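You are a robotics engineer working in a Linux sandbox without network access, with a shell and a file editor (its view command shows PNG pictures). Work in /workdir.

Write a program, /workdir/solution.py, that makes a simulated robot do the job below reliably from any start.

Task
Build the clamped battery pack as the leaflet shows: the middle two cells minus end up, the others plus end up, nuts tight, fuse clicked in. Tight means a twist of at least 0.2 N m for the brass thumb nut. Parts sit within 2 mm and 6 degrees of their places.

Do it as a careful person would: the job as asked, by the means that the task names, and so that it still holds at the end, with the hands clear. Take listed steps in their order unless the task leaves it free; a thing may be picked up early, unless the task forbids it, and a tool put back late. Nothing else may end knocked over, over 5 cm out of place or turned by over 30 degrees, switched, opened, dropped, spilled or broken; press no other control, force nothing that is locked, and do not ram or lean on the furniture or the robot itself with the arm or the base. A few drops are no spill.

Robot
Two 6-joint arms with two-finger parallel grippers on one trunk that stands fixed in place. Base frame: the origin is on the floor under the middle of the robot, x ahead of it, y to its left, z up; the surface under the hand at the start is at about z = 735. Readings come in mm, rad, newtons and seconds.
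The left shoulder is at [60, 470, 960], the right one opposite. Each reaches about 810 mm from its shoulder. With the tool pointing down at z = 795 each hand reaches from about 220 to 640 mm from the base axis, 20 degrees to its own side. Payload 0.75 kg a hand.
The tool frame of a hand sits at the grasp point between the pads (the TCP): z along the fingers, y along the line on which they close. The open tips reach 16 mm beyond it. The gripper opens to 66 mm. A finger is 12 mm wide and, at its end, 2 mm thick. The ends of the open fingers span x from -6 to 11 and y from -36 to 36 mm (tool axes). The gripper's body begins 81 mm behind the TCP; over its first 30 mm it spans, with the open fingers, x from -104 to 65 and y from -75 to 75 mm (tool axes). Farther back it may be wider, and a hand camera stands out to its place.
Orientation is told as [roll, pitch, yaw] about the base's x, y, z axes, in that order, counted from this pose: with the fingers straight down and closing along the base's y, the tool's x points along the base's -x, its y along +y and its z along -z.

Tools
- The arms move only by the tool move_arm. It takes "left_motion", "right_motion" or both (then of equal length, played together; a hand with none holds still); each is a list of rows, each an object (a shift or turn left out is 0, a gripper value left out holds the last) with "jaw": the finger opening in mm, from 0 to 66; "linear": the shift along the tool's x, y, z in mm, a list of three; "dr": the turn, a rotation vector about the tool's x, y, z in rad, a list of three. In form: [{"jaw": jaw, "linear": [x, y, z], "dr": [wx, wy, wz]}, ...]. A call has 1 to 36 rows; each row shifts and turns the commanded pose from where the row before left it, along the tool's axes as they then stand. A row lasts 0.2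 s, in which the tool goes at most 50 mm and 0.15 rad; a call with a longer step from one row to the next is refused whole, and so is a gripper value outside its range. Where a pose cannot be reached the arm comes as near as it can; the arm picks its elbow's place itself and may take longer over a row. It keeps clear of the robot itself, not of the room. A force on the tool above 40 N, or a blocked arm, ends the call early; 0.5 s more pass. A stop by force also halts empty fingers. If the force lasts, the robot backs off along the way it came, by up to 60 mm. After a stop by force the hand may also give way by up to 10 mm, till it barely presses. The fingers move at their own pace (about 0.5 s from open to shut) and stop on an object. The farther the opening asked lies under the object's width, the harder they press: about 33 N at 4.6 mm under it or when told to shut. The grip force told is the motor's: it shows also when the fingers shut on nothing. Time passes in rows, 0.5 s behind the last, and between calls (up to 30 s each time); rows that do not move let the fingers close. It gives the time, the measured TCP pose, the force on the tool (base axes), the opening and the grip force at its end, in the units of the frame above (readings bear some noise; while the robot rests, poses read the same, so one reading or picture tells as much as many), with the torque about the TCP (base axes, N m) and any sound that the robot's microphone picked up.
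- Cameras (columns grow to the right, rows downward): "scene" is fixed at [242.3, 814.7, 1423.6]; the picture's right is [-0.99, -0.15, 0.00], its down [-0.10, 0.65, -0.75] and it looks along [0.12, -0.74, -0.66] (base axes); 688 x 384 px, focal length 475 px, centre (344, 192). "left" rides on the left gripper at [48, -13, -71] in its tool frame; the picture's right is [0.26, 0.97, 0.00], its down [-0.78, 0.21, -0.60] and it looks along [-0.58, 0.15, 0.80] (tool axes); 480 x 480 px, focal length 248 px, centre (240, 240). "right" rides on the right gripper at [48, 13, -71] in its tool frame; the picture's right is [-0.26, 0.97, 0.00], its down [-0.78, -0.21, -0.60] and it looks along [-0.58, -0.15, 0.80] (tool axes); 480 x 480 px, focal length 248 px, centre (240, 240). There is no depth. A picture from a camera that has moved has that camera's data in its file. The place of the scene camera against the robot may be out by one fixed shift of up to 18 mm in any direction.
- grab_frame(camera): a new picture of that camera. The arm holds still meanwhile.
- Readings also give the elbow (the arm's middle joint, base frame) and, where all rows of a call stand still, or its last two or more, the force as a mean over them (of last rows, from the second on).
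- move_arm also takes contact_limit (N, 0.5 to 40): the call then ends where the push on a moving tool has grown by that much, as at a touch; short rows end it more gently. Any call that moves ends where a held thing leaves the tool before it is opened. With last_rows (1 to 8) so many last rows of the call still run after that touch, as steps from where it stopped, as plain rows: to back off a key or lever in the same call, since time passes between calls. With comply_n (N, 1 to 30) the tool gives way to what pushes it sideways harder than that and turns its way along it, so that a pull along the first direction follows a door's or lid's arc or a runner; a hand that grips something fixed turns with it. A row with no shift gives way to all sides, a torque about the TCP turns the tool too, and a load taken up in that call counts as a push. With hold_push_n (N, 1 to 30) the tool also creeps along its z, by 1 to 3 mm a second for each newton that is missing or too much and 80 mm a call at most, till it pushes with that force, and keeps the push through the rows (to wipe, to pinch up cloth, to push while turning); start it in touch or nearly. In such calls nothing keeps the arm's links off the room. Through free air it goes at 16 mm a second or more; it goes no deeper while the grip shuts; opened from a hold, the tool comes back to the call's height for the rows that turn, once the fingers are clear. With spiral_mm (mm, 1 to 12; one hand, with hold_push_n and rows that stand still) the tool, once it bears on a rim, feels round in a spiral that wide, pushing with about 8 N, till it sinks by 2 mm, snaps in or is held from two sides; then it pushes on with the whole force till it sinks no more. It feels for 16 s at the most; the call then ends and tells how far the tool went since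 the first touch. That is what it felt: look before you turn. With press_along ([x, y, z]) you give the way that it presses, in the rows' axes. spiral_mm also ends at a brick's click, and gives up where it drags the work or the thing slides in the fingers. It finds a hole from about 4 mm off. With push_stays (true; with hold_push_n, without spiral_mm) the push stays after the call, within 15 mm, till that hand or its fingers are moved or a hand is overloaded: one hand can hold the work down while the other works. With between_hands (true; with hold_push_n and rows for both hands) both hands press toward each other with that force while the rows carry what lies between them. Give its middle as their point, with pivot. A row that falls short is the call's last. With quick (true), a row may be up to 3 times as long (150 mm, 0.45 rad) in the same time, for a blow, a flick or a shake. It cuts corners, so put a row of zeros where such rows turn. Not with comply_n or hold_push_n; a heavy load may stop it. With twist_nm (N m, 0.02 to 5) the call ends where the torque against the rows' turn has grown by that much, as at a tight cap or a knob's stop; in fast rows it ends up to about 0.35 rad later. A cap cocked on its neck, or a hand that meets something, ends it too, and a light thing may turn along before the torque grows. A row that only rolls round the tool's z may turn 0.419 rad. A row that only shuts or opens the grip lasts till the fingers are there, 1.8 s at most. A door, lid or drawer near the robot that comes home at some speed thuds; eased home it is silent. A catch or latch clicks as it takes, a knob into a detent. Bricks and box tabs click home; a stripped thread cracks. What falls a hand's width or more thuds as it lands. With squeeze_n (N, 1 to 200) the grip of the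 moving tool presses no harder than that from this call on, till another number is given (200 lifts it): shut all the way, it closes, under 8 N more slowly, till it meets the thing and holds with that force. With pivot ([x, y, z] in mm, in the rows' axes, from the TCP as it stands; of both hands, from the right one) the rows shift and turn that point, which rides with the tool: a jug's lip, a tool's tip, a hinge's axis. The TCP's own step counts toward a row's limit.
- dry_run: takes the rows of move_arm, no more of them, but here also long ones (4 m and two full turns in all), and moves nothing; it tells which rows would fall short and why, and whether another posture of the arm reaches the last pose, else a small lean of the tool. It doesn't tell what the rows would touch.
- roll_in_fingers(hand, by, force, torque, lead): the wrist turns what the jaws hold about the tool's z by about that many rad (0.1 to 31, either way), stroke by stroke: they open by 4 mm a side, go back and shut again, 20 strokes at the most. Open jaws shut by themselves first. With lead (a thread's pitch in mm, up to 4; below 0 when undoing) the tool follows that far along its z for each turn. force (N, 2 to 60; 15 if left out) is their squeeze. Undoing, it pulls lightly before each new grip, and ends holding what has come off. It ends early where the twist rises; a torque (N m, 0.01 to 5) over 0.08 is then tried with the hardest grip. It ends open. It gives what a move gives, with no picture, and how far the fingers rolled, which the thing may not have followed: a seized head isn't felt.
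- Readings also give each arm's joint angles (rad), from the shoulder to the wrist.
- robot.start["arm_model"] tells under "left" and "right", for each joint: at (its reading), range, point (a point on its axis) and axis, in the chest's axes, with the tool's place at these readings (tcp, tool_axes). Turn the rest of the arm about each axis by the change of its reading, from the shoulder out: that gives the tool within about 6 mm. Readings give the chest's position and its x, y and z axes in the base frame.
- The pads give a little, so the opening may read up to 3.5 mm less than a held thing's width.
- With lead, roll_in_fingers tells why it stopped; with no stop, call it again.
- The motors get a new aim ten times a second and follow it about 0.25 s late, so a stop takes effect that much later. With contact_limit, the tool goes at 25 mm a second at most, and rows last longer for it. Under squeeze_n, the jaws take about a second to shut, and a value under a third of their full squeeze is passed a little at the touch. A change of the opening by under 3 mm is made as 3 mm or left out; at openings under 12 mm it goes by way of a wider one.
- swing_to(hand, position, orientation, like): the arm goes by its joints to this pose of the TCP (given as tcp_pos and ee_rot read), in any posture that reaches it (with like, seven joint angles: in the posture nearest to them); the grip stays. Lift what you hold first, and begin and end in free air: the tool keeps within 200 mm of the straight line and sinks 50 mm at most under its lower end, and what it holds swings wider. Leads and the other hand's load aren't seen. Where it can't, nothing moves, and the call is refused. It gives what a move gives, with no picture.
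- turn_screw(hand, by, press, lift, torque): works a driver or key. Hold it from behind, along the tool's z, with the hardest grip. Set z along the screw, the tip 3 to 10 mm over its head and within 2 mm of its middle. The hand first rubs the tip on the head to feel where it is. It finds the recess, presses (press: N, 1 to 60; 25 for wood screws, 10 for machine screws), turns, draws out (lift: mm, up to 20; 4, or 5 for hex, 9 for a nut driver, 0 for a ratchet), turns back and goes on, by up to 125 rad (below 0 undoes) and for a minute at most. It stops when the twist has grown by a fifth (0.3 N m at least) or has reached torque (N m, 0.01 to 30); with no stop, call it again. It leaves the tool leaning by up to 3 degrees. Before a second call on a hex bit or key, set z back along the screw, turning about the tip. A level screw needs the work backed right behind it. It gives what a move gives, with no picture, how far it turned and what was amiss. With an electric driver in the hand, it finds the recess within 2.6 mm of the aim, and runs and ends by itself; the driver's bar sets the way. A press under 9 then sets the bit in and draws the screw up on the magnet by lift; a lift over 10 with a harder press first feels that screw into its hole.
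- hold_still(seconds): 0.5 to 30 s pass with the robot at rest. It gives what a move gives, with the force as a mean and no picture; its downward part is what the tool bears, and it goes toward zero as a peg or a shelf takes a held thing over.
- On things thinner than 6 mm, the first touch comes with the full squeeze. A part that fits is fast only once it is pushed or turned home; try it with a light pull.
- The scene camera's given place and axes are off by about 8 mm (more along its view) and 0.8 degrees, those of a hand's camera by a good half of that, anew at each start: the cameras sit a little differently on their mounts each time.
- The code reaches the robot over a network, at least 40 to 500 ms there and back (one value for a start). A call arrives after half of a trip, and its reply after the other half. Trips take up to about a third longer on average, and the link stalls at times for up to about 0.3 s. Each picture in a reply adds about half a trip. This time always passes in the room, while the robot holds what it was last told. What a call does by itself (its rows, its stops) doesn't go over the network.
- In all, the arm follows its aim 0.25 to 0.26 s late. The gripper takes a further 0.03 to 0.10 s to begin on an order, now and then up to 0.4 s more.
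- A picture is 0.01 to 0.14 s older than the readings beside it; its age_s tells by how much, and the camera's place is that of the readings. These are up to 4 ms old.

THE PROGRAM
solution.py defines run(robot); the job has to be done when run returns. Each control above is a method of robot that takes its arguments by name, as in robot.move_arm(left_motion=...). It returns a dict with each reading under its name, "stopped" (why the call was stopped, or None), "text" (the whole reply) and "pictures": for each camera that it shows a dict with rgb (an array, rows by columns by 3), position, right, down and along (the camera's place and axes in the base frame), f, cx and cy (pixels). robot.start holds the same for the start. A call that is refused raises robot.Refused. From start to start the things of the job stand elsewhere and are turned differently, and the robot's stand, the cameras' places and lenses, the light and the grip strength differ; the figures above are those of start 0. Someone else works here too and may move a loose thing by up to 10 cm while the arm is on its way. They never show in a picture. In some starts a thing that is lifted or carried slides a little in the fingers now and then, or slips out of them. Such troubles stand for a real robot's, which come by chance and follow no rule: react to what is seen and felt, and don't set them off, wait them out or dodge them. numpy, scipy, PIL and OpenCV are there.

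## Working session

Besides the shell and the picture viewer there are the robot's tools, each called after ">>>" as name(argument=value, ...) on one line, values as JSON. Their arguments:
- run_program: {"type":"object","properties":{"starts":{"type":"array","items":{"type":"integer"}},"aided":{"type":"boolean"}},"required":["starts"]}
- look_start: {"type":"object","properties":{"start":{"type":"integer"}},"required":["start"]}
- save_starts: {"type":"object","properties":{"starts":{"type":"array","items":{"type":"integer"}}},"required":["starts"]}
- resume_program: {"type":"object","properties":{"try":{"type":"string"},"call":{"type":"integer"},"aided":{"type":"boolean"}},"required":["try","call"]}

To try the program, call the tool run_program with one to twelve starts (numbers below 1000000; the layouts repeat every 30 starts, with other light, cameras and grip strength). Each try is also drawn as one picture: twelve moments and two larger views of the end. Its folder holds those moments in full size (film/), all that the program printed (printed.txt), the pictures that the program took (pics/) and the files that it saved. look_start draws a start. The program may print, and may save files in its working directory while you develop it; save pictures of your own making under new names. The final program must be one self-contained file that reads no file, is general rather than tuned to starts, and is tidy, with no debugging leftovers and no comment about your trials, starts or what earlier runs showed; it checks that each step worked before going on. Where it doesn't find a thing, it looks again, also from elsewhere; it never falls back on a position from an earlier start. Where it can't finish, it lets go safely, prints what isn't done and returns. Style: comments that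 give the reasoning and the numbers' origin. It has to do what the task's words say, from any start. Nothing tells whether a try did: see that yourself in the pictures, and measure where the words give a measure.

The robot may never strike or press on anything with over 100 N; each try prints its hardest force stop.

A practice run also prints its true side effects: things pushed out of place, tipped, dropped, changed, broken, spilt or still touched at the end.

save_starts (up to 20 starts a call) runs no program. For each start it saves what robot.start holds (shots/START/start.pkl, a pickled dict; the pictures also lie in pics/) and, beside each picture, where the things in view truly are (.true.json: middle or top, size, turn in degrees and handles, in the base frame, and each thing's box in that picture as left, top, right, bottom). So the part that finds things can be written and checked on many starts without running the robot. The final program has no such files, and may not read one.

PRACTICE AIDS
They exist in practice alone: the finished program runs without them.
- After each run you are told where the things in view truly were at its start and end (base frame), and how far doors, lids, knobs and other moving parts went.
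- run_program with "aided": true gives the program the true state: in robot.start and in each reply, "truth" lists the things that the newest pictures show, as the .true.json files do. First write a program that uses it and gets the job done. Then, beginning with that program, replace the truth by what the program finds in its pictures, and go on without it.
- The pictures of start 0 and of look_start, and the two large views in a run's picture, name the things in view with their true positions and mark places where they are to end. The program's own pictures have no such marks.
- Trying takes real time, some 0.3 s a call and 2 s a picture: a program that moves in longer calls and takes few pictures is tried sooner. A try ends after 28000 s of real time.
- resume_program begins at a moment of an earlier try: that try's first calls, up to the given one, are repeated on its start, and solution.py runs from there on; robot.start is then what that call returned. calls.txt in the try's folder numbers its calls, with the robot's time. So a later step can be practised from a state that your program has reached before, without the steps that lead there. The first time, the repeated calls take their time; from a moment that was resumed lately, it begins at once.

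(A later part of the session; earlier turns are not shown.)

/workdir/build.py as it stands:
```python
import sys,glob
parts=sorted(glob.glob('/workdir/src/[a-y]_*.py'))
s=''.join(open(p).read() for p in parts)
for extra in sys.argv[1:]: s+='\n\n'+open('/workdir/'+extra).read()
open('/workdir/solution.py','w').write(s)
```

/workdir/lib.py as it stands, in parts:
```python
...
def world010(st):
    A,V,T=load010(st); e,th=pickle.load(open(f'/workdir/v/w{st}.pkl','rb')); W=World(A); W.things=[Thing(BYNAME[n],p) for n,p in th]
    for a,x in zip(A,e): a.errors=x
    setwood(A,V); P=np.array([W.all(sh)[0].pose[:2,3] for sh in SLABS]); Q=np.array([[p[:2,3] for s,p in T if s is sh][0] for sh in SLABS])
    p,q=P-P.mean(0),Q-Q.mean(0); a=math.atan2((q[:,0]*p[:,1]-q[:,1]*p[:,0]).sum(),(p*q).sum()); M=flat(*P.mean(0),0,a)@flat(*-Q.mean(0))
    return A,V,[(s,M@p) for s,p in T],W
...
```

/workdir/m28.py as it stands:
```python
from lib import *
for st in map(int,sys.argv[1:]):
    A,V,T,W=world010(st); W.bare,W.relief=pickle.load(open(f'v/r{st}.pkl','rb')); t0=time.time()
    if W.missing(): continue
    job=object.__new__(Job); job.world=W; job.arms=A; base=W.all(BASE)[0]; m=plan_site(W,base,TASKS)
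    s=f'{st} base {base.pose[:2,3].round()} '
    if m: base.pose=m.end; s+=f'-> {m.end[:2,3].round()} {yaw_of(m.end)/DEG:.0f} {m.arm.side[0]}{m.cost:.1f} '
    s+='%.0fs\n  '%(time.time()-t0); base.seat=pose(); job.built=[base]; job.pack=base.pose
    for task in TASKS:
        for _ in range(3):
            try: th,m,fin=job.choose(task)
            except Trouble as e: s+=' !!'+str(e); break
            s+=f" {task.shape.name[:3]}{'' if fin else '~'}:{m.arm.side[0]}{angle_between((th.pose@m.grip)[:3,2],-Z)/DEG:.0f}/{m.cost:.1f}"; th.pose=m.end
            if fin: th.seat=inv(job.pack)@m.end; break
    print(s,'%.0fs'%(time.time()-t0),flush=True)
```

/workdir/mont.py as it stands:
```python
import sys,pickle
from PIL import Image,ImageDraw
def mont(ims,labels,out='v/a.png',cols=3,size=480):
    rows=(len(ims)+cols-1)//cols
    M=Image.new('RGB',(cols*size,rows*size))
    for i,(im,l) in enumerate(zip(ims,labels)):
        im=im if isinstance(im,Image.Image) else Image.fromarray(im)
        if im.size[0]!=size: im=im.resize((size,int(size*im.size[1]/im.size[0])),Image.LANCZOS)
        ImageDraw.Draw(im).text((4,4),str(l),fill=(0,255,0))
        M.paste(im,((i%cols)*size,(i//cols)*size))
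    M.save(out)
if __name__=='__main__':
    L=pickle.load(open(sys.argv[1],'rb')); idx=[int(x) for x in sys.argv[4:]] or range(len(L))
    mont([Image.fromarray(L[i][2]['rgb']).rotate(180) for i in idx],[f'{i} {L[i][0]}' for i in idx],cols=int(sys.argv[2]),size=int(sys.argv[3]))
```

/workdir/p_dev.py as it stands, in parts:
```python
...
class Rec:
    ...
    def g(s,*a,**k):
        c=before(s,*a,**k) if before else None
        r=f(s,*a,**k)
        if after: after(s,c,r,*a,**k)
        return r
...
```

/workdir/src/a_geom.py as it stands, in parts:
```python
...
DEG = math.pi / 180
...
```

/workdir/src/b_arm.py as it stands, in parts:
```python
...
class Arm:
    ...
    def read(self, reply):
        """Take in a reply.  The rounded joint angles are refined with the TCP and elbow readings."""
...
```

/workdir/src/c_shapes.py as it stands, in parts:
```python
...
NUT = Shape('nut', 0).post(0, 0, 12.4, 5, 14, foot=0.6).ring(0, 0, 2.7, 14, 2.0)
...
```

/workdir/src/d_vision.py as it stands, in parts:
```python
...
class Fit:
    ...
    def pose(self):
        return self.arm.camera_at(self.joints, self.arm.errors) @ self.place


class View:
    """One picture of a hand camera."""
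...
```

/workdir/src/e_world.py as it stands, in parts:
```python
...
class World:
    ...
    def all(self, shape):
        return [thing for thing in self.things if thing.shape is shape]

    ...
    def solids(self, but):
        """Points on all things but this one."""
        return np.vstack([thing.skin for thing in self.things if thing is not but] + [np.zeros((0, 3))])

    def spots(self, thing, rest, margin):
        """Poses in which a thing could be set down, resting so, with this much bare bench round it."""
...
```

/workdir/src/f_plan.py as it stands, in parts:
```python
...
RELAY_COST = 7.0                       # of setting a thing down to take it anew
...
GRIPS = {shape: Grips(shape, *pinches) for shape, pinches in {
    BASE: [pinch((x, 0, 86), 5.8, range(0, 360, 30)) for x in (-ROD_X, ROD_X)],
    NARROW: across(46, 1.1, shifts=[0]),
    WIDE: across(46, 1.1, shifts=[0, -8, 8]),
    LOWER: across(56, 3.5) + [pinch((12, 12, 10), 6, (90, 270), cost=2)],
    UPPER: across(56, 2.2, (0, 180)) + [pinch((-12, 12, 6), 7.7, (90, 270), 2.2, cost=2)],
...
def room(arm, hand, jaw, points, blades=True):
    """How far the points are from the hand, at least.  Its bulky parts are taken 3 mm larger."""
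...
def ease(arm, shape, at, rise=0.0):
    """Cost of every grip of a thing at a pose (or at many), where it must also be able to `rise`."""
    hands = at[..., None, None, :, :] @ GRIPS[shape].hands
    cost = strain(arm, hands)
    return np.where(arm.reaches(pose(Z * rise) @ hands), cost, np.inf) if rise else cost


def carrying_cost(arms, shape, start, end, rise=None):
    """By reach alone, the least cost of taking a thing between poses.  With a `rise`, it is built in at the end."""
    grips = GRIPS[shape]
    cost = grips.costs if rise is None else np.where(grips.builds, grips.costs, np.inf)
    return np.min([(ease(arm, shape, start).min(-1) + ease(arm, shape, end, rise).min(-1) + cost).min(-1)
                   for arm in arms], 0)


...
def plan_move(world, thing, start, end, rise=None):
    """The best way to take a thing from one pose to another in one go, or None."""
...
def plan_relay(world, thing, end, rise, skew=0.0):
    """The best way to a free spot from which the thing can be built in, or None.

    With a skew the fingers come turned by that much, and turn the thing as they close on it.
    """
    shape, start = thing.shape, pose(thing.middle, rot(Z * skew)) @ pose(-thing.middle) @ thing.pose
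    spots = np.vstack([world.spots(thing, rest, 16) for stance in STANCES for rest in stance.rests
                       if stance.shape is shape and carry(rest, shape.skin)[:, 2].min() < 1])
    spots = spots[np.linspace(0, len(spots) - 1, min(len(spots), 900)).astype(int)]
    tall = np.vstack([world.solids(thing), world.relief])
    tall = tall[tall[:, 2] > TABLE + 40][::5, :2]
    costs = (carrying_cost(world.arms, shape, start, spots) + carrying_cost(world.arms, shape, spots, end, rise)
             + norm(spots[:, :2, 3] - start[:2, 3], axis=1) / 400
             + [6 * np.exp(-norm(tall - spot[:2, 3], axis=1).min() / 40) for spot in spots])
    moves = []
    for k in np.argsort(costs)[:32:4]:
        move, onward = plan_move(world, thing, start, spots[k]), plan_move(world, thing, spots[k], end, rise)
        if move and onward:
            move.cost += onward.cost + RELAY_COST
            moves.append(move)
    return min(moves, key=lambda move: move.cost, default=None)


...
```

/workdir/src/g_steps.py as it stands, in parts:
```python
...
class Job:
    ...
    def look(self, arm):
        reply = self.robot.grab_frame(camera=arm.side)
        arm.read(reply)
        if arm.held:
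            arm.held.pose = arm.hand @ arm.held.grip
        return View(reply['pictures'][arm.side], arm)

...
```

>>> run_program(starts=[7,11])

```text
start 7: the program ran to its end; ended at 8 s after 5 calls; force stops 0; side effects: none; picture: runs/014_start7/film.png
truly, at the start (base frame, mm): pack base middle [331.0, 158.0, 786.0], turned -177.0 degrees; narrow copper plate middle [315.0, 514.0, 749.0], turned -102.0 degrees; wide copper plate middle [305.0, 465.0, 749.0], turned -102.0 degrees; wide copper plate middle [291.0, 399.0, 749.0], turned -102.0 degrees; narrow copper plate middle [280.0, 346.0, 749.0], turned -102.0 degrees; lower cell frame middle [409.0, 381.0, 741.0], turned 106.0 degrees; pack cell middle [294.0, 41.0, 771.0], turned -62.0 degrees; pack cell middle [351.0, 24.0, 771.0], turned -62.0 degrees; pack cell middle [333.0, -33.0, 771.0], turned -62.0 degrees; pack cell middle [331.0, 61.0, 771.0], turned -62.0 degrees; pack cell middle [314.0, 4.0, 771.0], turned -62.0 degrees; pack cell middle [370.0, -13.0, 771.0], turned -62.0 degrees; spacer sleeve middle [429.0, 247.0, 758.0], turned 100.0 degrees; spacer sleeve middle [527.0, 139.0, 758.0], turned 87.0 degrees; upper cell frame middle [520.0, 412.0, 740.0], turned -68.0 degrees; terminal plate middle [519.0, 236.0, 744.0], turned -141.0 degrees
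truly, at the end (base frame, mm): pack base middle [331.0, 158.0, 786.0], turned -177.0 degrees; narrow copper plate middle [315.0, 514.0, 749.0], turned -102.0 degrees; wide copper plate middle [305.0, 465.0, 749.0], turned -102.0 degrees; wide copper plate middle [291.0, 399.0, 749.0], turned -102.0 degrees; narrow copper plate middle [280.0, 346.0, 749.0], turned -102.0 degrees; lower cell frame middle [409.0, 381.0, 741.0], turned 106.0 degrees; pack cell middle [294.0, 41.0, 771.0], turned -62.0 degrees; pack cell middle [351.0, 24.0, 771.0], turned -62.0 degrees; pack cell middle [333.0, -33.0, 771.0], turned -62.0 degrees; pack cell middle [331.0, 61.0, 771.0], turned -62.0 degrees; pack cell middle [314.0, 4.0, 771.0], turned -62.0 degrees; pack cell middle [370.0, -13.0, 771.0], turned -62.0 degrees; spacer sleeve middle [429.0, 247.0, 758.0], turned 100.0 degrees; spacer sleeve middle [527.0, 139.0, 758.0], turned 87.0 degrees; upper cell frame middle [520.0, 412.0, 740.0], turned -68.0 degrees; terminal plate middle [519.0, 236.0, 744.0], turned -141.0 degrees
5 FAIL -2 KeyError('left_joint angles')
calls 5 cpu 0 ['95300'] 4080364

start 11: the program ran to its end; ended at 7 s after 5 calls; force stops 0; side effects: none; picture: runs/014_start11/film.png
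truly, at the start (base frame, mm): pack base middle [402.0, 33.0, 786.0], turned -179.0 degrees; narrow copper plate middle [309.0, 361.0, 749.0], turned -90.0 degrees; wide copper plate middle [309.0, 311.0, 749.0], turned -90.0 degrees; wide copper plate middle [308.0, 243.0, 749.0], turned -90.0 degrees; narrow copper plate middle [308.0, 189.0, 749.0], turned -90.0 degrees; lower cell frame middle [404.0, 337.0, 741.0], turned 85.0 degrees; pack cell middle [285.0, -44.0, 771.0], turned -94.0 degrees; pack cell middle [324.0, -89.0, 771.0], turned -94.0 degrees; pack cell middle [280.0, -128.0, 771.0], turned -94.0 degrees; pack cell middle [327.0, -47.0, 771.0], turned -94.0 degrees; pack cell middle [282.0, -86.0, 771.0], turned -94.0 degrees; pack cell middle [322.0, -131.0, 771.0], turned -94.0 degrees; spacer sleeve middle [530.0, 222.0, 758.0], turned 34.0 degrees; spacer sleeve middle [353.0, 126.0, 758.0], turned -29.0 degrees; upper cell frame middle [507.0, 338.0, 740.0], turned -109.0 degrees; terminal plate middle [555.0, 101.0, 744.0], turned -22.0 degrees
truly, at the end (base frame, mm): pack base middle [402.0, 33.0, 786.0], turned -179.0 degrees; narrow copper plate middle [309.0, 361.0, 749.0], turned -90.0 degrees; wide copper plate middle [309.0, 311.0, 749.0], turned -90.0 degrees; wide copper plate middle [308.0, 243.0, 749.0], turned -90.0 degrees; narrow copper plate middle [308.0, 189.0, 749.0], turned -90.0 degrees; lower cell frame middle [404.0, 337.0, 741.0], turned 85.0 degrees; pack cell middle [285.0, -44.0, 771.0], turned -94.0 degrees; pack cell middle [324.0, -89.0, 771.0], turned -94.0 degrees; pack cell middle [280.0, -128.0, 771.0], turned -94.0 degrees; pack cell middle [327.0, -47.0, 771.0], turned -94.0 degrees; pack cell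 middle [282.0, -86.0, 771.0], turned -94.0 degrees; pack cell middle [322.0, -131.0, 771.0], turned -94.0 degrees; spacer sleeve middle [530.0, 222.0, 758.0], turned 34.0 degrees; spacer sleeve middle [353.0, 126.0, 758.0], turned -29.0 degrees; upper cell frame middle [507.0, 338.0, 740.0], turned -109.0 degrees; terminal plate middle [555.0, 101.0, 744.0], turned -22.0 degrees
5 FAIL -2 KeyError('left_joint angles')
calls 5 cpu 0 ['95488'] 4080364
```

```bash
cd /workdir && cat > rec.py <<'E'
import pickle
def recs(run):
    f=open(f'/workdir/runs/{run}/rec.pkl','rb'); out=[]
    while True:
        try: out.append(pickle.load(f))
        except EOFError: return out
E
python3 - <<'E'
from rec import *
for n,name,kw,r in recs('014_start7')[-2:]: print(n,name,list(r),r['text'][:900],r['pictures'])
E
cat > m31.py <<'E'
from lib import *
st=11
A,V,T,W=world010(st); W.bare,W.relief=pickle.load(open(f'v/r{st}.pkl','rb'))
th=W.all(NUT)[1]; print(th.middle)
for a in A:
    c=ease(a,NUT,th.pose); g=GRIPS[NUT]
    for r,k in zip(*np.where(c<9)):
        h=th.pose@g.hands[r,k]; print(a.side,round(g.leans[r]/DEG),k,c[r,k].round(1),h[2,3].round(1),room(a,h,35,W.solids(th)).round(1),room(a,h,35,W.relief).round(1),room(a,g.hands[r,k],35,NUT.skin,False).round(1))
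s=W.spots(th,pose(),16); print(len(s)); cc=carrying_cost(A,NUT,th.pose,s); print(np.isfinite(cc).sum(),s[np.isfinite(cc)][:,:2,3].mean(0))
E
export OMP_NUM_THREADS=1 OPENBLAS_NUM_THREADS=1; python3 m31.py
```

```text
4 move_arm ['stopped', 'text', 't', 'left_tcp_pos', 'left_ee_rot', 'left_ft_force', 'left_mean force', 'left_wrist_torque', 'left_gripper_width', 'left_grasp_force', 'left_joint angles', 'left_elbow', 'right_tcp_pos', 'right_ee_rot', 'right_ft_force', 'right_mean force', 'right_wrist_torque', 'right_gripper_width', 'right_grasp_force', 'right_joint angles', 'right_elbow', "left joints allow a turn about the tool's z of", 'chest position', 'chest axes', 'pictures'] t: 7.8
left_tcp_pos: [307.6, 399.8, 966.6]
left_ee_rot: [-0.002, 0.175, 0.002]
left_ft_force: [3.3, -1.8, 0.7]
left_mean force: [3.04, -1.16, 0.41]
left_wrist_torque: [0.13, 0.22, -0.02]
left_gripper_width: 19.9
left_grasp_force: 0.1
left_joint angles: [0.243, -0.166, 0.0, 2.086, 0.044, 1.393, 0.232]
left_elbow: [69.0, 468.1, 1266.0]
right_tcp_pos: [316.3, -469.4, 988.0]
right_ee_rot: [-0.003, 0.202, 0.0]
right_ft_force: [4.6, 0.6, 0.2]
right_mean force: [6.13, 0.8, 0.27]
right_wrist_torque: [0.0, 0.03, -0.03]
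right_gripper_width: 66.0
right_grasp_force: 0.0
right_joint angles: [0.005, -0.171, 0.0, 2.018, -0.002, 1.497, 0.003]
right_elbow: [68.0, -470.1, 1265.9]
left joints allow a turn about the tool's z of: [3.142, -2.793]
chest position: [0.0, 0.1, 960.0]
chest axes: [[1.0, 0.0, 0.0], [0.0, 1.0, 0.0], [0.0, 0.0, 1.0]] {}
5 grab_frame ['stopped', 'text', 'taken', 'pictures'] taken {'left': {'position': array([ 272.4,  386.7, 1043.1]), 'right': array([-0.2554,  0.9659,  0.0438]), 'down': array([0.8669, 0.2087, 0.4527]), 'along': array([ 0.428 ,  0.1536, -0.8906]), 'f': 248.2, 'cx': 240.0, 'cy': 240.0, 'age_s': 0.099}}
[627.20262471 -39.94380993 742.        ]
right -41 1 2.2 743.2 10.5 15.0 30.0
right -41 2 2.1 743.2 30.0 30.0 30.0
right -47 1 3.0 743.6 2.7 8.2 30.0
right -47 2 2.9 743.6 30.0 28.2 30.0
279
196 [434.65306122  -4.73469388]
```

```bash
cd /workdir && python3 - <<'E'
p='/workdir/src/f_plan.py'; s=open(p).read()
s=s.replace('''    for k in np.argsort(costs)[:32:4]:
        move, onward = plan_move(world, thing, start, spots[k]), plan_move(world, thing, spots[k], end, rise)
        if move and onward:
''','''    for k in np.argsort(costs)[:160:4]:
        if costs[k] + RELAY_COST + len(moves) / 2 >= min((move.cost for move in moves), default=np.inf):
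            break
        move = plan_move(world, thing, start, spots[k])
        onward = move and plan_move(world, thing, spots[k], end, rise)
        if onward:
''')
open(p,'w').write(s)
p='/workdir/src/g_steps.py'; s=open(p).read()
s=s.replace('''        reply = self.robot.grab_frame(camera=arm.side)
        arm.read(reply)
''','').replace("View(reply['pictures'][arm.side], arm)","View(self.robot.grab_frame(camera=arm.side)['pictures'][arm.side], arm)")
open(p,'w').write(s)
E
export OMP_NUM_THREADS=1 OPENBLAS_NUM_THREADS=1; (python3 m28.py 0 6 > v/o1 2>&1 &  python3 m28.py 11 2 > v/o2 2>&1; wait); cat v/o1 v/o2; python3 build.py p_dev.py
```

```text
0 base [446. 140.] -> [385.  20.] 0 l0.7 8s
   nar:l0/5.0 wid:l0/5.5 low:l10/2.6 cel:r0/0.8 cel:r10/1.7 cel:r0/1.5 cel:r10/7.2 cel:l0/1.5 cel:r10/7.9 sle:r0/1.3 sle:l34/6.7 upp:l0/1.0 wid:l0/0.8 nar:l0/1.2 ter:l10/1.3 nut~:l41/24.1 nut:l0/0.8 nut~:r26/10.3 nut:l0/0.9 fus~:r0/20.8 fus:r36/8.7 34s
6 base [334.  88.] 6s
   nar:l0/5.0 wid:l0/5.5 low:l10/3.1 cel:l0/0.8 cel:l10/1.7 cel:l0/1.5 cel:r10/7.1 cel:l10/1.7 cel:l10/7.1 sle:l0/1.2 sle:l0/1.3 upp:l0/1.2 wid:l0/0.8 nar:l0/1.3 ter:l0/0.8 nut~:r10/8.9 nut:r0/1.0 nut~:l34/11.5 nut:l0/0.8 fus~:r41/26.0 fus:r43/7.1 11s
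11 base [399.  32.] -> [337.  32.] 0 l0.9 8s
   nar:l0/5.1 wid:l0/5.5 low:l10/2.5 cel:r0/0.8 cel:r0/1.2 cel:l0/1.4 cel:r0/6.6 cel:r0/1.5 cel:l10/7.0 sle:l0/1.3 sle:l0/1.1 upp:l0/1.1 wid:l0/0.8 nar:l0/1.2 ter:l10/1.0 nut:r0/0.8 nut~:r41/16.8 nut:l0/3.5 fus:r10/1.0 12s
2 base [524.  -7.] -> [349. 176.] -67 l2.4 7s
   nar:l0/5.0 wid:l0/5.7 low~:l0/11.8 low:l10/2.6 cel:l18/1.7 cel:l26/3.3 cel:l10/1.8 cel:l18/10.1 cel:l26/3.4 cel:l34/11.1 sle:l10/1.4 sle:l26/3.1 upp:l0/2.5 wid:l0/0.7 nar:l18/6.1 ter:l18/2.5 nut~:r10/8.7 nut:l0/0.8 nut~:r41/12.7 nut:l0/0.8 fus:r36/9.1 21s
```

>>> run_program(starts=[7,11])

```text
start 7: the program ran to its end; ended at 478 s after 263 calls; force stops 0; side effects: pk sleeve1 is still touched; picture: runs/015_start7/film.png
truly, at the start (base frame, mm): pack base middle [331.0, 158.0, 786.0], turned -177.0 degrees; narrow copper plate middle [315.0, 514.0, 749.0], turned -102.0 degrees; wide copper plate middle [305.0, 465.0, 749.0], turned -102.0 degrees; wide copper plate middle [291.0, 399.0, 749.0], turned -102.0 degrees; narrow copper plate middle [280.0, 346.0, 749.0], turned -102.0 degrees; lower cell frame middle [409.0, 381.0, 741.0], turned 106.0 degrees; pack cell middle [294.0, 41.0, 771.0], turned -62.0 degrees; pack cell middle [351.0, 24.0, 771.0], turned -62.0 degrees; pack cell middle [333.0, -33.0, 771.0], turned -62.0 degrees; pack cell middle [331.0, 61.0, 771.0], turned -62.0 degrees; pack cell middle [314.0, 4.0, 771.0], turned -62.0 degrees; pack cell middle [370.0, -13.0, 771.0], turned -62.0 degrees; spacer sleeve middle [429.0, 247.0, 758.0], turned 100.0 degrees; spacer sleeve middle [527.0, 139.0, 758.0], turned 87.0 degrees; upper cell frame middle [520.0, 412.0, 740.0], turned -68.0 degrees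; terminal plate middle [519.0, 236.0, 744.0], turned -141.0 degrees
truly, at the end (base frame, mm): pack base middle [333.0, 156.0, 786.0], turned -178.0 degrees; narrow copper plate middle [315.0, 514.0, 749.0], turned -102.0 degrees; wide copper plate middle [305.0, 465.0, 749.0], turned -102.0 degrees; lower cell frame middle [332.0, 156.0, 756.0], turned -179.0 degrees; pack cell middle [354.0, 145.0, 782.0], turned -124.0 degrees; pack cell middle [308.0, 143.0, 782.0], turned -50.0 degrees; pack cell middle [333.0, 145.0, 782.0], turned -81.0 degrees; pack cell middle [332.0, 169.0, 782.0], turned -13.0 degrees; pack cell middle [308.0, 167.0, 782.0], turned 53.0 degrees; pack cell middle [353.0, 169.0, 783.0], turned 3.0 degrees; spacer sleeve middle [380.0, 156.0, 860.0], turned 135.0 degrees; spacer sleeve middle [527.0, 139.0, 758.0], turned 87.0 degrees; upper cell frame middle [520.0, 412.0, 740.0], turned -68.0 degrees; terminal plate middle [519.0, 236.0, 744.0], turned -141.0 degrees; brass thumb nut middle [518.0, 42.0, 742.0], turned 20.0 degrees; brass thumb nut middle [565.0, 27.0, 742.0], turned 68.0 degrees
263 FAIL 9 Trouble('it has jammed')
calls 263 cpu 66 ['431772'] 4080364

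start 11: the program ran to its end; ended at 459 s after 263 calls; force stops 0; side effects: pk cell1 is still touched; picture: runs/015_start11/film.png
truly, at the start (base frame, mm): pack base middle [402.0, 33.0, 786.0], turned -179.0 degrees; narrow copper plate middle [309.0, 361.0, 749.0], turned -90.0 degrees; wide copper plate middle [309.0, 311.0, 749.0], turned -90.0 degrees; wide copper plate middle [308.0, 243.0, 749.0], turned -90.0 degrees; narrow copper plate middle [308.0, 189.0, 749.0], turned -90.0 degrees; lower cell frame middle [404.0, 337.0, 741.0], turned 85.0 degrees; pack cell middle [285.0, -44.0, 771.0], turned -94.0 degrees; pack cell middle [324.0, -89.0, 771.0], turned -94.0 degrees; pack cell middle [280.0, -128.0, 771.0], turned -94.0 degrees; pack cell middle [327.0, -47.0, 771.0], turned -94.0 degrees; pack cell middle [282.0, -86.0, 771.0], turned -94.0 degrees; pack cell middle [322.0, -131.0, 771.0], turned -94.0 degrees; spacer sleeve middle [530.0, 222.0, 758.0], turned 34.0 degrees; spacer sleeve middle [353.0, 126.0, 758.0], turned -29.0 degrees; upper cell frame middle [507.0, 338.0, 740.0], turned -109.0 degrees; terminal plate middle [555.0, 101.0, 744.0], turned -22.0 degrees
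truly, at the end (base frame, mm): pack base middle [327.0, 30.0, 786.0], turned 1.0 degrees; narrow copper plate middle [309.0, 361.0, 749.0], turned -90.0 degrees; wide copper plate middle [309.0, 311.0, 749.0], turned -90.0 degrees; narrow copper plate middle [300.0, 32.0, 749.0], turned 0.0 degrees; lower cell frame middle [328.0, 29.0, 756.0], turned -179.0 degrees; pack cell middle [303.0, 15.0, 795.0], turned -8.0 degrees; pack cell middle [324.0, -89.0, 771.0], turned -94.0 degrees; pack cell middle [328.0, 42.0, 781.0], turned -76.0 degrees; pack cell middle [328.0, 18.0, 781.0], turned -97.0 degrees; pack cell middle [282.0, -86.0, 771.0], turned -94.0 degrees; pack cell middle [321.0, -131.0, 771.0], turned -94.0 degrees; spacer sleeve middle [530.0, 222.0, 758.0], turned 34.0 degrees; spacer sleeve middle [353.0, 126.0, 758.0], turned -29.0 degrees; upper cell frame middle [507.0, 338.0, 740.0], turned -109.0 degrees; terminal plate middle [555.0, 101.0, 744.0], turned -22.0 degrees; brass thumb nut middle [419.0, -82.0, 742.0], turned -84.0 degrees
263 FAIL 5 Trouble('it has jammed')
calls 263 cpu 70 ['430448'] 4080364
```

```bash
cd /workdir && head -75 runs/015_start7/log.txt; head -60 runs/015_start11/log.txt | tail -52
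```

```text
   0      0 STEP -2 
   4      8   grip 20.00 19.90
   6      9   grip 35.00 34.80
   8     11   grip 50.00 49.90
  27     57   grip 20.00 19.90
  29     59   grip 35.00 34.80
  31     61   grip 50.00 49.90
  46     88 STEP -1 
  46     88 STEP 0 narrow plate into the base
  46     88  pick narrow plate [271.5,347.3,749.] left cost 5.11 w 46.00 lean 0 to [345.9,161.8,743.]
  50    132   land True 1 [-0.1,0.6,-0.1] F [1.4,-0.5,3.6]
  51    134   grip 0.00 44.90
  52    135   picked True narr:0.96/1.00 [0.5,-0.,-1.2]
  53    135   held narr:0.98/0.78 [-1.2,-0.,2.8,-0.,-1.8,0.]
  53    135   vantage [-31.4,-28.6,0.]
  55    140   held narr:1.00/0.79 [0.2,0.,-0.6,0.1,0.4,-0.1]
  55    140   pack True narr:1.00/0.79 base:0.96/0.81 [-0.6,0.9,1.4,0.3,0.2,0.1]
  58    144   held narr:0.85/0.80 [-1.,-0.1,1.7,0.,-1.1,0.]
  58    144   pack True narr:0.85/0.80 base:0.91/0.77 [0.7,0.3,0.1,-0.1,-0.2,-0.1]
  59    147   land True 1 [0.2,-0.3,-0.7] F [1.1,0.,2.4]
  60    148   grip 51.90 51.70
  62    150   pack True base:0.91/0.77 base:0.92/0.87 [-0.8,-0.7,-0.1,-0.1,0.2,0.2]
  62    150   seated narr:0.98/0.64 [1.9,-0.3,1.3,-0.1,0.6,0.]
  63    153 STEP 1 wide plate into the base
  63    153  pick wide plate [282.4,400.2,749.] left cost 5.37 w 46.00 lean 0 to [310.7,159.6,744.3]
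  67    162   land True 2 [0.8,0.2,0.3] F [0.9,-1.7,3.8]
  68    164   grip 0.00 45.10
  69    165   picked True wide:0.74/1.00 [0.1,-0.5,-1.4]
  70    165   held wide:0.99/0.78 [0.8,-0.,-0.4,-0.2,0.2,-0.1]
  70    165   vantage [-58.5,32.8,0.]
  72    173   held wide:0.85/0.80 [0.8,0.,0.5,0.,-2.9,0.1]
  72    173   pack True wide:0.85/0.80 base:0.91/0.74 [0.3,-0.1,0.5,-0.1,-0.2,0.]
  75    178   held wide:0.77/0.79 [-0.7,0.,0.8,0.,-2.8,-0.]
  75    178   pack True wide:0.77/0.79 base:0.93/0.68 [-0.6,0.3,0.5,-0.,0.3,-0.]
  80    186   land True 5 [0.2,0.2,0.] F [-2.,3.,3.5]
  81    187   grip 52.10 52.10
  83    190   pack True base:0.93/0.68 base:0.97/0.86 [-0.3,-0.9,-0.9,-0.1,-0.,-0.4]
  83    190   seated wide:0.91/0.95 [-0.5,1.,0.9,0.,1.4,-0.1]
  84    192 STEP 2 lower frame
  84    192  pick lower frame [400.3,383.1,741.] left cost 2.41 w 56.00 lean 10 to [323.2,160.9,748.4]
  87    201   land True 1 [0.1,-0.4,-0.3] F [1.,-1.6,2.8]
  88    202   grip 0.00 55.50
  89    204   picked True lowe:0.90/1.00 [0.3,0.2,0.]
  90    204   held lowe:0.84/0.94 [0.4,0.1,0.1,0.3,0.1,-0.1]
  90    204   vantage [-33.6,-88.7,0.]
  92    210   held lowe:0.87/0.94 [-0.1,-0.,-0.1,0.1,0.,0.]
  92    210   pack True lowe:0.87/0.94 base:0.92/0.85 [0.2,0.7,0.4,0.1,-0.1,0.1]
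  95    213   held lowe:0.87/0.94 [-0.,0.,-0.,0.,0.,0.]
  95    213   pack False lowe:0.87/0.94 base:None [0.,0.,0.,-0.,0.,-0.]
  99    220   land False 4 [-0.6,0.5,-0.7] F [0.9,-0.5,2.3]
 100    221   line z102.0 [-0.4,0.1,-0.6] F [0.6,-0.5,2.6]
 101    222   line z95.6 [-0.6,0.,0.2] F [0.8,-1.,3.1]
 102    224   line z87.7 [-0.8,0.6,-0.5] F [1.1,-1.2,2.3]
 103    225   line z79.8 [-0.2,-0.1,-0.5] F [2.,-0.5,2.3]
 104    226   line z71.9 [0.,0.8,-1.4] F [0.6,-0.5,2.8]
 105    227   line z64.0 [1.7,-2.,0.1] F [-2.8,3.2,2.2]
 106    228   line z56.1 [0.5,-0.5,0.6] F [1.7,-1.5,2.9]
 107    230   line z48.2 [-0.1,-0.1,-0.8] F [-0.2,0.9,2.5]
 108    231   line z40.3 [-0.3,0.2,-0.8] F [0.,0.9,2.1]
 109    232   line z32.4 [0.,0.,-0.5] F [0.9,-1.,2.3]
 110    233   line z24.4 [-0.,0.1,-1.] F [0.3,-0.3,1.6]
 111    235   line z16.5 [0.5,-0.7,1.4] F [-0.1,1.3,8.2]
 112    236   grip 62.60 62.50
 114    238   pack True base:None base:0.72/0.16 [1.4,0.7,0.5,-0.1,-0.,0.3]
 114    238   seated lowe:0.95/0.93 [-2.1,0.1,0.8,0.5,1.1,-0.2]
 115    241 STEP 3 cell, minus end up
 115    241  pick cell [322.7,62.8,771.5] left cost 0.79 w 18.00 lean 0 to [320.9,171.3,814.3]
 118    247   land True 1 [-0.3,0.8,-0.8] F [0.6,-1.,2.7]
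 119    249   grip 0.00 16.90
 120    250   picked True cell:0.52/0.92 [0.6,-0.7,-1.6]
 121    250   held cell:0.97/0.69 [0.3,0.3,-0.5,0.4,1.7,-0.]
 121    250   vantage [0.,0.,0.]
 123    254   held cell:0.96/0.70 [-0.5,0.1,0.8,0.2,0.1,-0.]
 123    254   pack True cell:0.96/0.70 lowe:0.98/0.84 [-1.7,0.3,0.4,-0.,0.1,-0.3]
 126    258   held cell:0.98/0.70 [0.6,-0.1,-0.7,0.2,0.3,-0.]
  46     81  pick base [399.2,32.2,786.] left cost 0.90 w 5.80 lean 0 to [325.,32.,735.]
  51    128   land True 2 [0.2,0.2,1.1] F [1.1,-2.2,2.8]
  52    128   grip 0.00 4.80
  53    130   picked True base:0.60/0.87 [0.,-0.5,2.]
  53    130  set_down [325.,32.,735.] 0
  56    141   held base:0.93/0.65 [-0.,-0.1,0.,0.1,-0.4,-0.1]
  58    143   line z80.8 [0.,0.9,4.2] F [-3.3,2.8,11.3]
  59    145   grip 16.80 16.60
  61    147 STEP 0 narrow plate into the base
  61    147  pick narrow plate [305.,188.2,749.] left cost 5.19 w 46.00 lean 0 to [300.7,32.9,743.]
  67    161   land False 4 [-2.7,1.8,-1.6] F [-2.8,4.1,4.3]
  68    162   grip 0.00 44.80
  69    164   picked True narr:0.91/1.00 [0.,0.2,-0.1]
  70    164   held narr:1.00/0.78 [-2.,-0.,0.9,0.2,-2.,-0.2]
  70    164   vantage [-30.1,29.9,0.]
  72    170   held narr:0.98/0.79 [-0.3,-0.,0.5,0.1,0.1,-0.]
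  72    170   pack True narr:0.98/0.79 base:0.90/0.76 [0.2,0.4,2.4,0.2,0.1,-0.2]
  75    174   held narr:0.85/0.80 [-0.8,0.,1.3,0.,-1.5,0.]
  75    174   pack True narr:0.85/0.80 base:0.94/0.75 [-0.3,-0.2,0.3,-0.1,0.,0.1]
  81    182   land False 6 [-0.7,0.7,0.5] F [-1.9,5.1,5.1]
  82    183   grip 51.80 51.80
  84    186   pack True base:0.94/0.75 base:0.94/0.84 [0.6,-4.6,-0.5,-0.1,-0.,0.5]
  84    186   seated narr:1.00/0.64 [3.,-3.7,1.1,-0.2,0.2,-0.7]
  85    188 STEP 1 wide plate into the base
  85    188  pick wide plate [305.5,242.2,749.] left cost 5.53 w 46.00 lean 0 to [337.2,28.7,745.2]
  89    198   land True 2 [-1.1,1.5,0.2] F [-3.6,2.,3.7]
  90    199   grip 0.00 45.10
  91    201   picked True wide:0.70/1.00 [-0.1,0.,-0.5]
  92    201   held wide:1.00/0.77 [-1.1,0.1,-0.9,0.1,-0.3,-0.]
  92    201   vantage [-59.7,30.5,0.]
  94    208   held wide:1.00/0.75 [-0.1,-0.1,-0.3,0.,0.4,-0.2]
  94    208   pack True wide:1.00/0.75 base:0.86/0.77 [-0.1,-0.4,0.5,-0.1,-0.1,0.]
  97    212   held wide:0.75/0.75 [1.,-0.2,0.5,0.,-3.,0.3]
  97    212   pack True wide:0.75/0.75 base:0.95/0.64 [-0.4,-0.3,0.2,0.1,0.2,-0.1]
 100    216   land True 3 [0.4,0.4,2.8] F [-2.2,2.7,7.3]
 101    218   grip 52.10 52.20
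 103    221   pack True base:0.95/0.64 base:0.95/0.80 [-0.5,0.8,-1.6,0.1,0.2,0.2]
 103    221   seated wide:0.98/0.71 [-0.5,-0.1,-0.7,0.4,0.9,0.2]
 104    223 STEP 2 lower frame
 104    223  pick lower frame [401.1,335.9,741.] left cost 2.65 w 56.00 lean 10 to [324.3,28.7,748.3]
 107    232   land True 1 [1.,0.2,0.6] F [1.3,-1.5,3.1]
 108    234   grip 0.00 55.70
 109    235   picked True lowe:0.91/1.00 [0.1,0.2,0.8]
 110    235   held lowe:0.75/0.94 [-0.3,0.3,-0.,0.4,-0.4,0.3]
 110    235   vantage [-31.6,-89.5,0.]
 112    241   held lowe:0.86/0.94 [-0.2,-0.3,-0.6,0.4,0.6,-0.2]
 112    241   pack True lowe:0.86/0.94 base:0.87/0.85 [0.7,-0.4,0.8,-0.1,-0.1,-0.1]
 115    244   held lowe:0.85/0.94 [0.,-0.,-0.,0.2,0.,0.]
 115    244   pack False lowe:0.85/0.94 base:None [-0.,-0.,0.,-0.,0.,-0.]
 119    250   land False 4 [-0.7,1.7,-4.9] F [2.8,-5.3,2.1]
 120    251   line z102.3 [-0.7,2.,-2.4] F [0.,0.1,1.4]
 121    252   line z95.9 [-0.5,1.,-0.3] F [0.1,-0.6,3.2]
```

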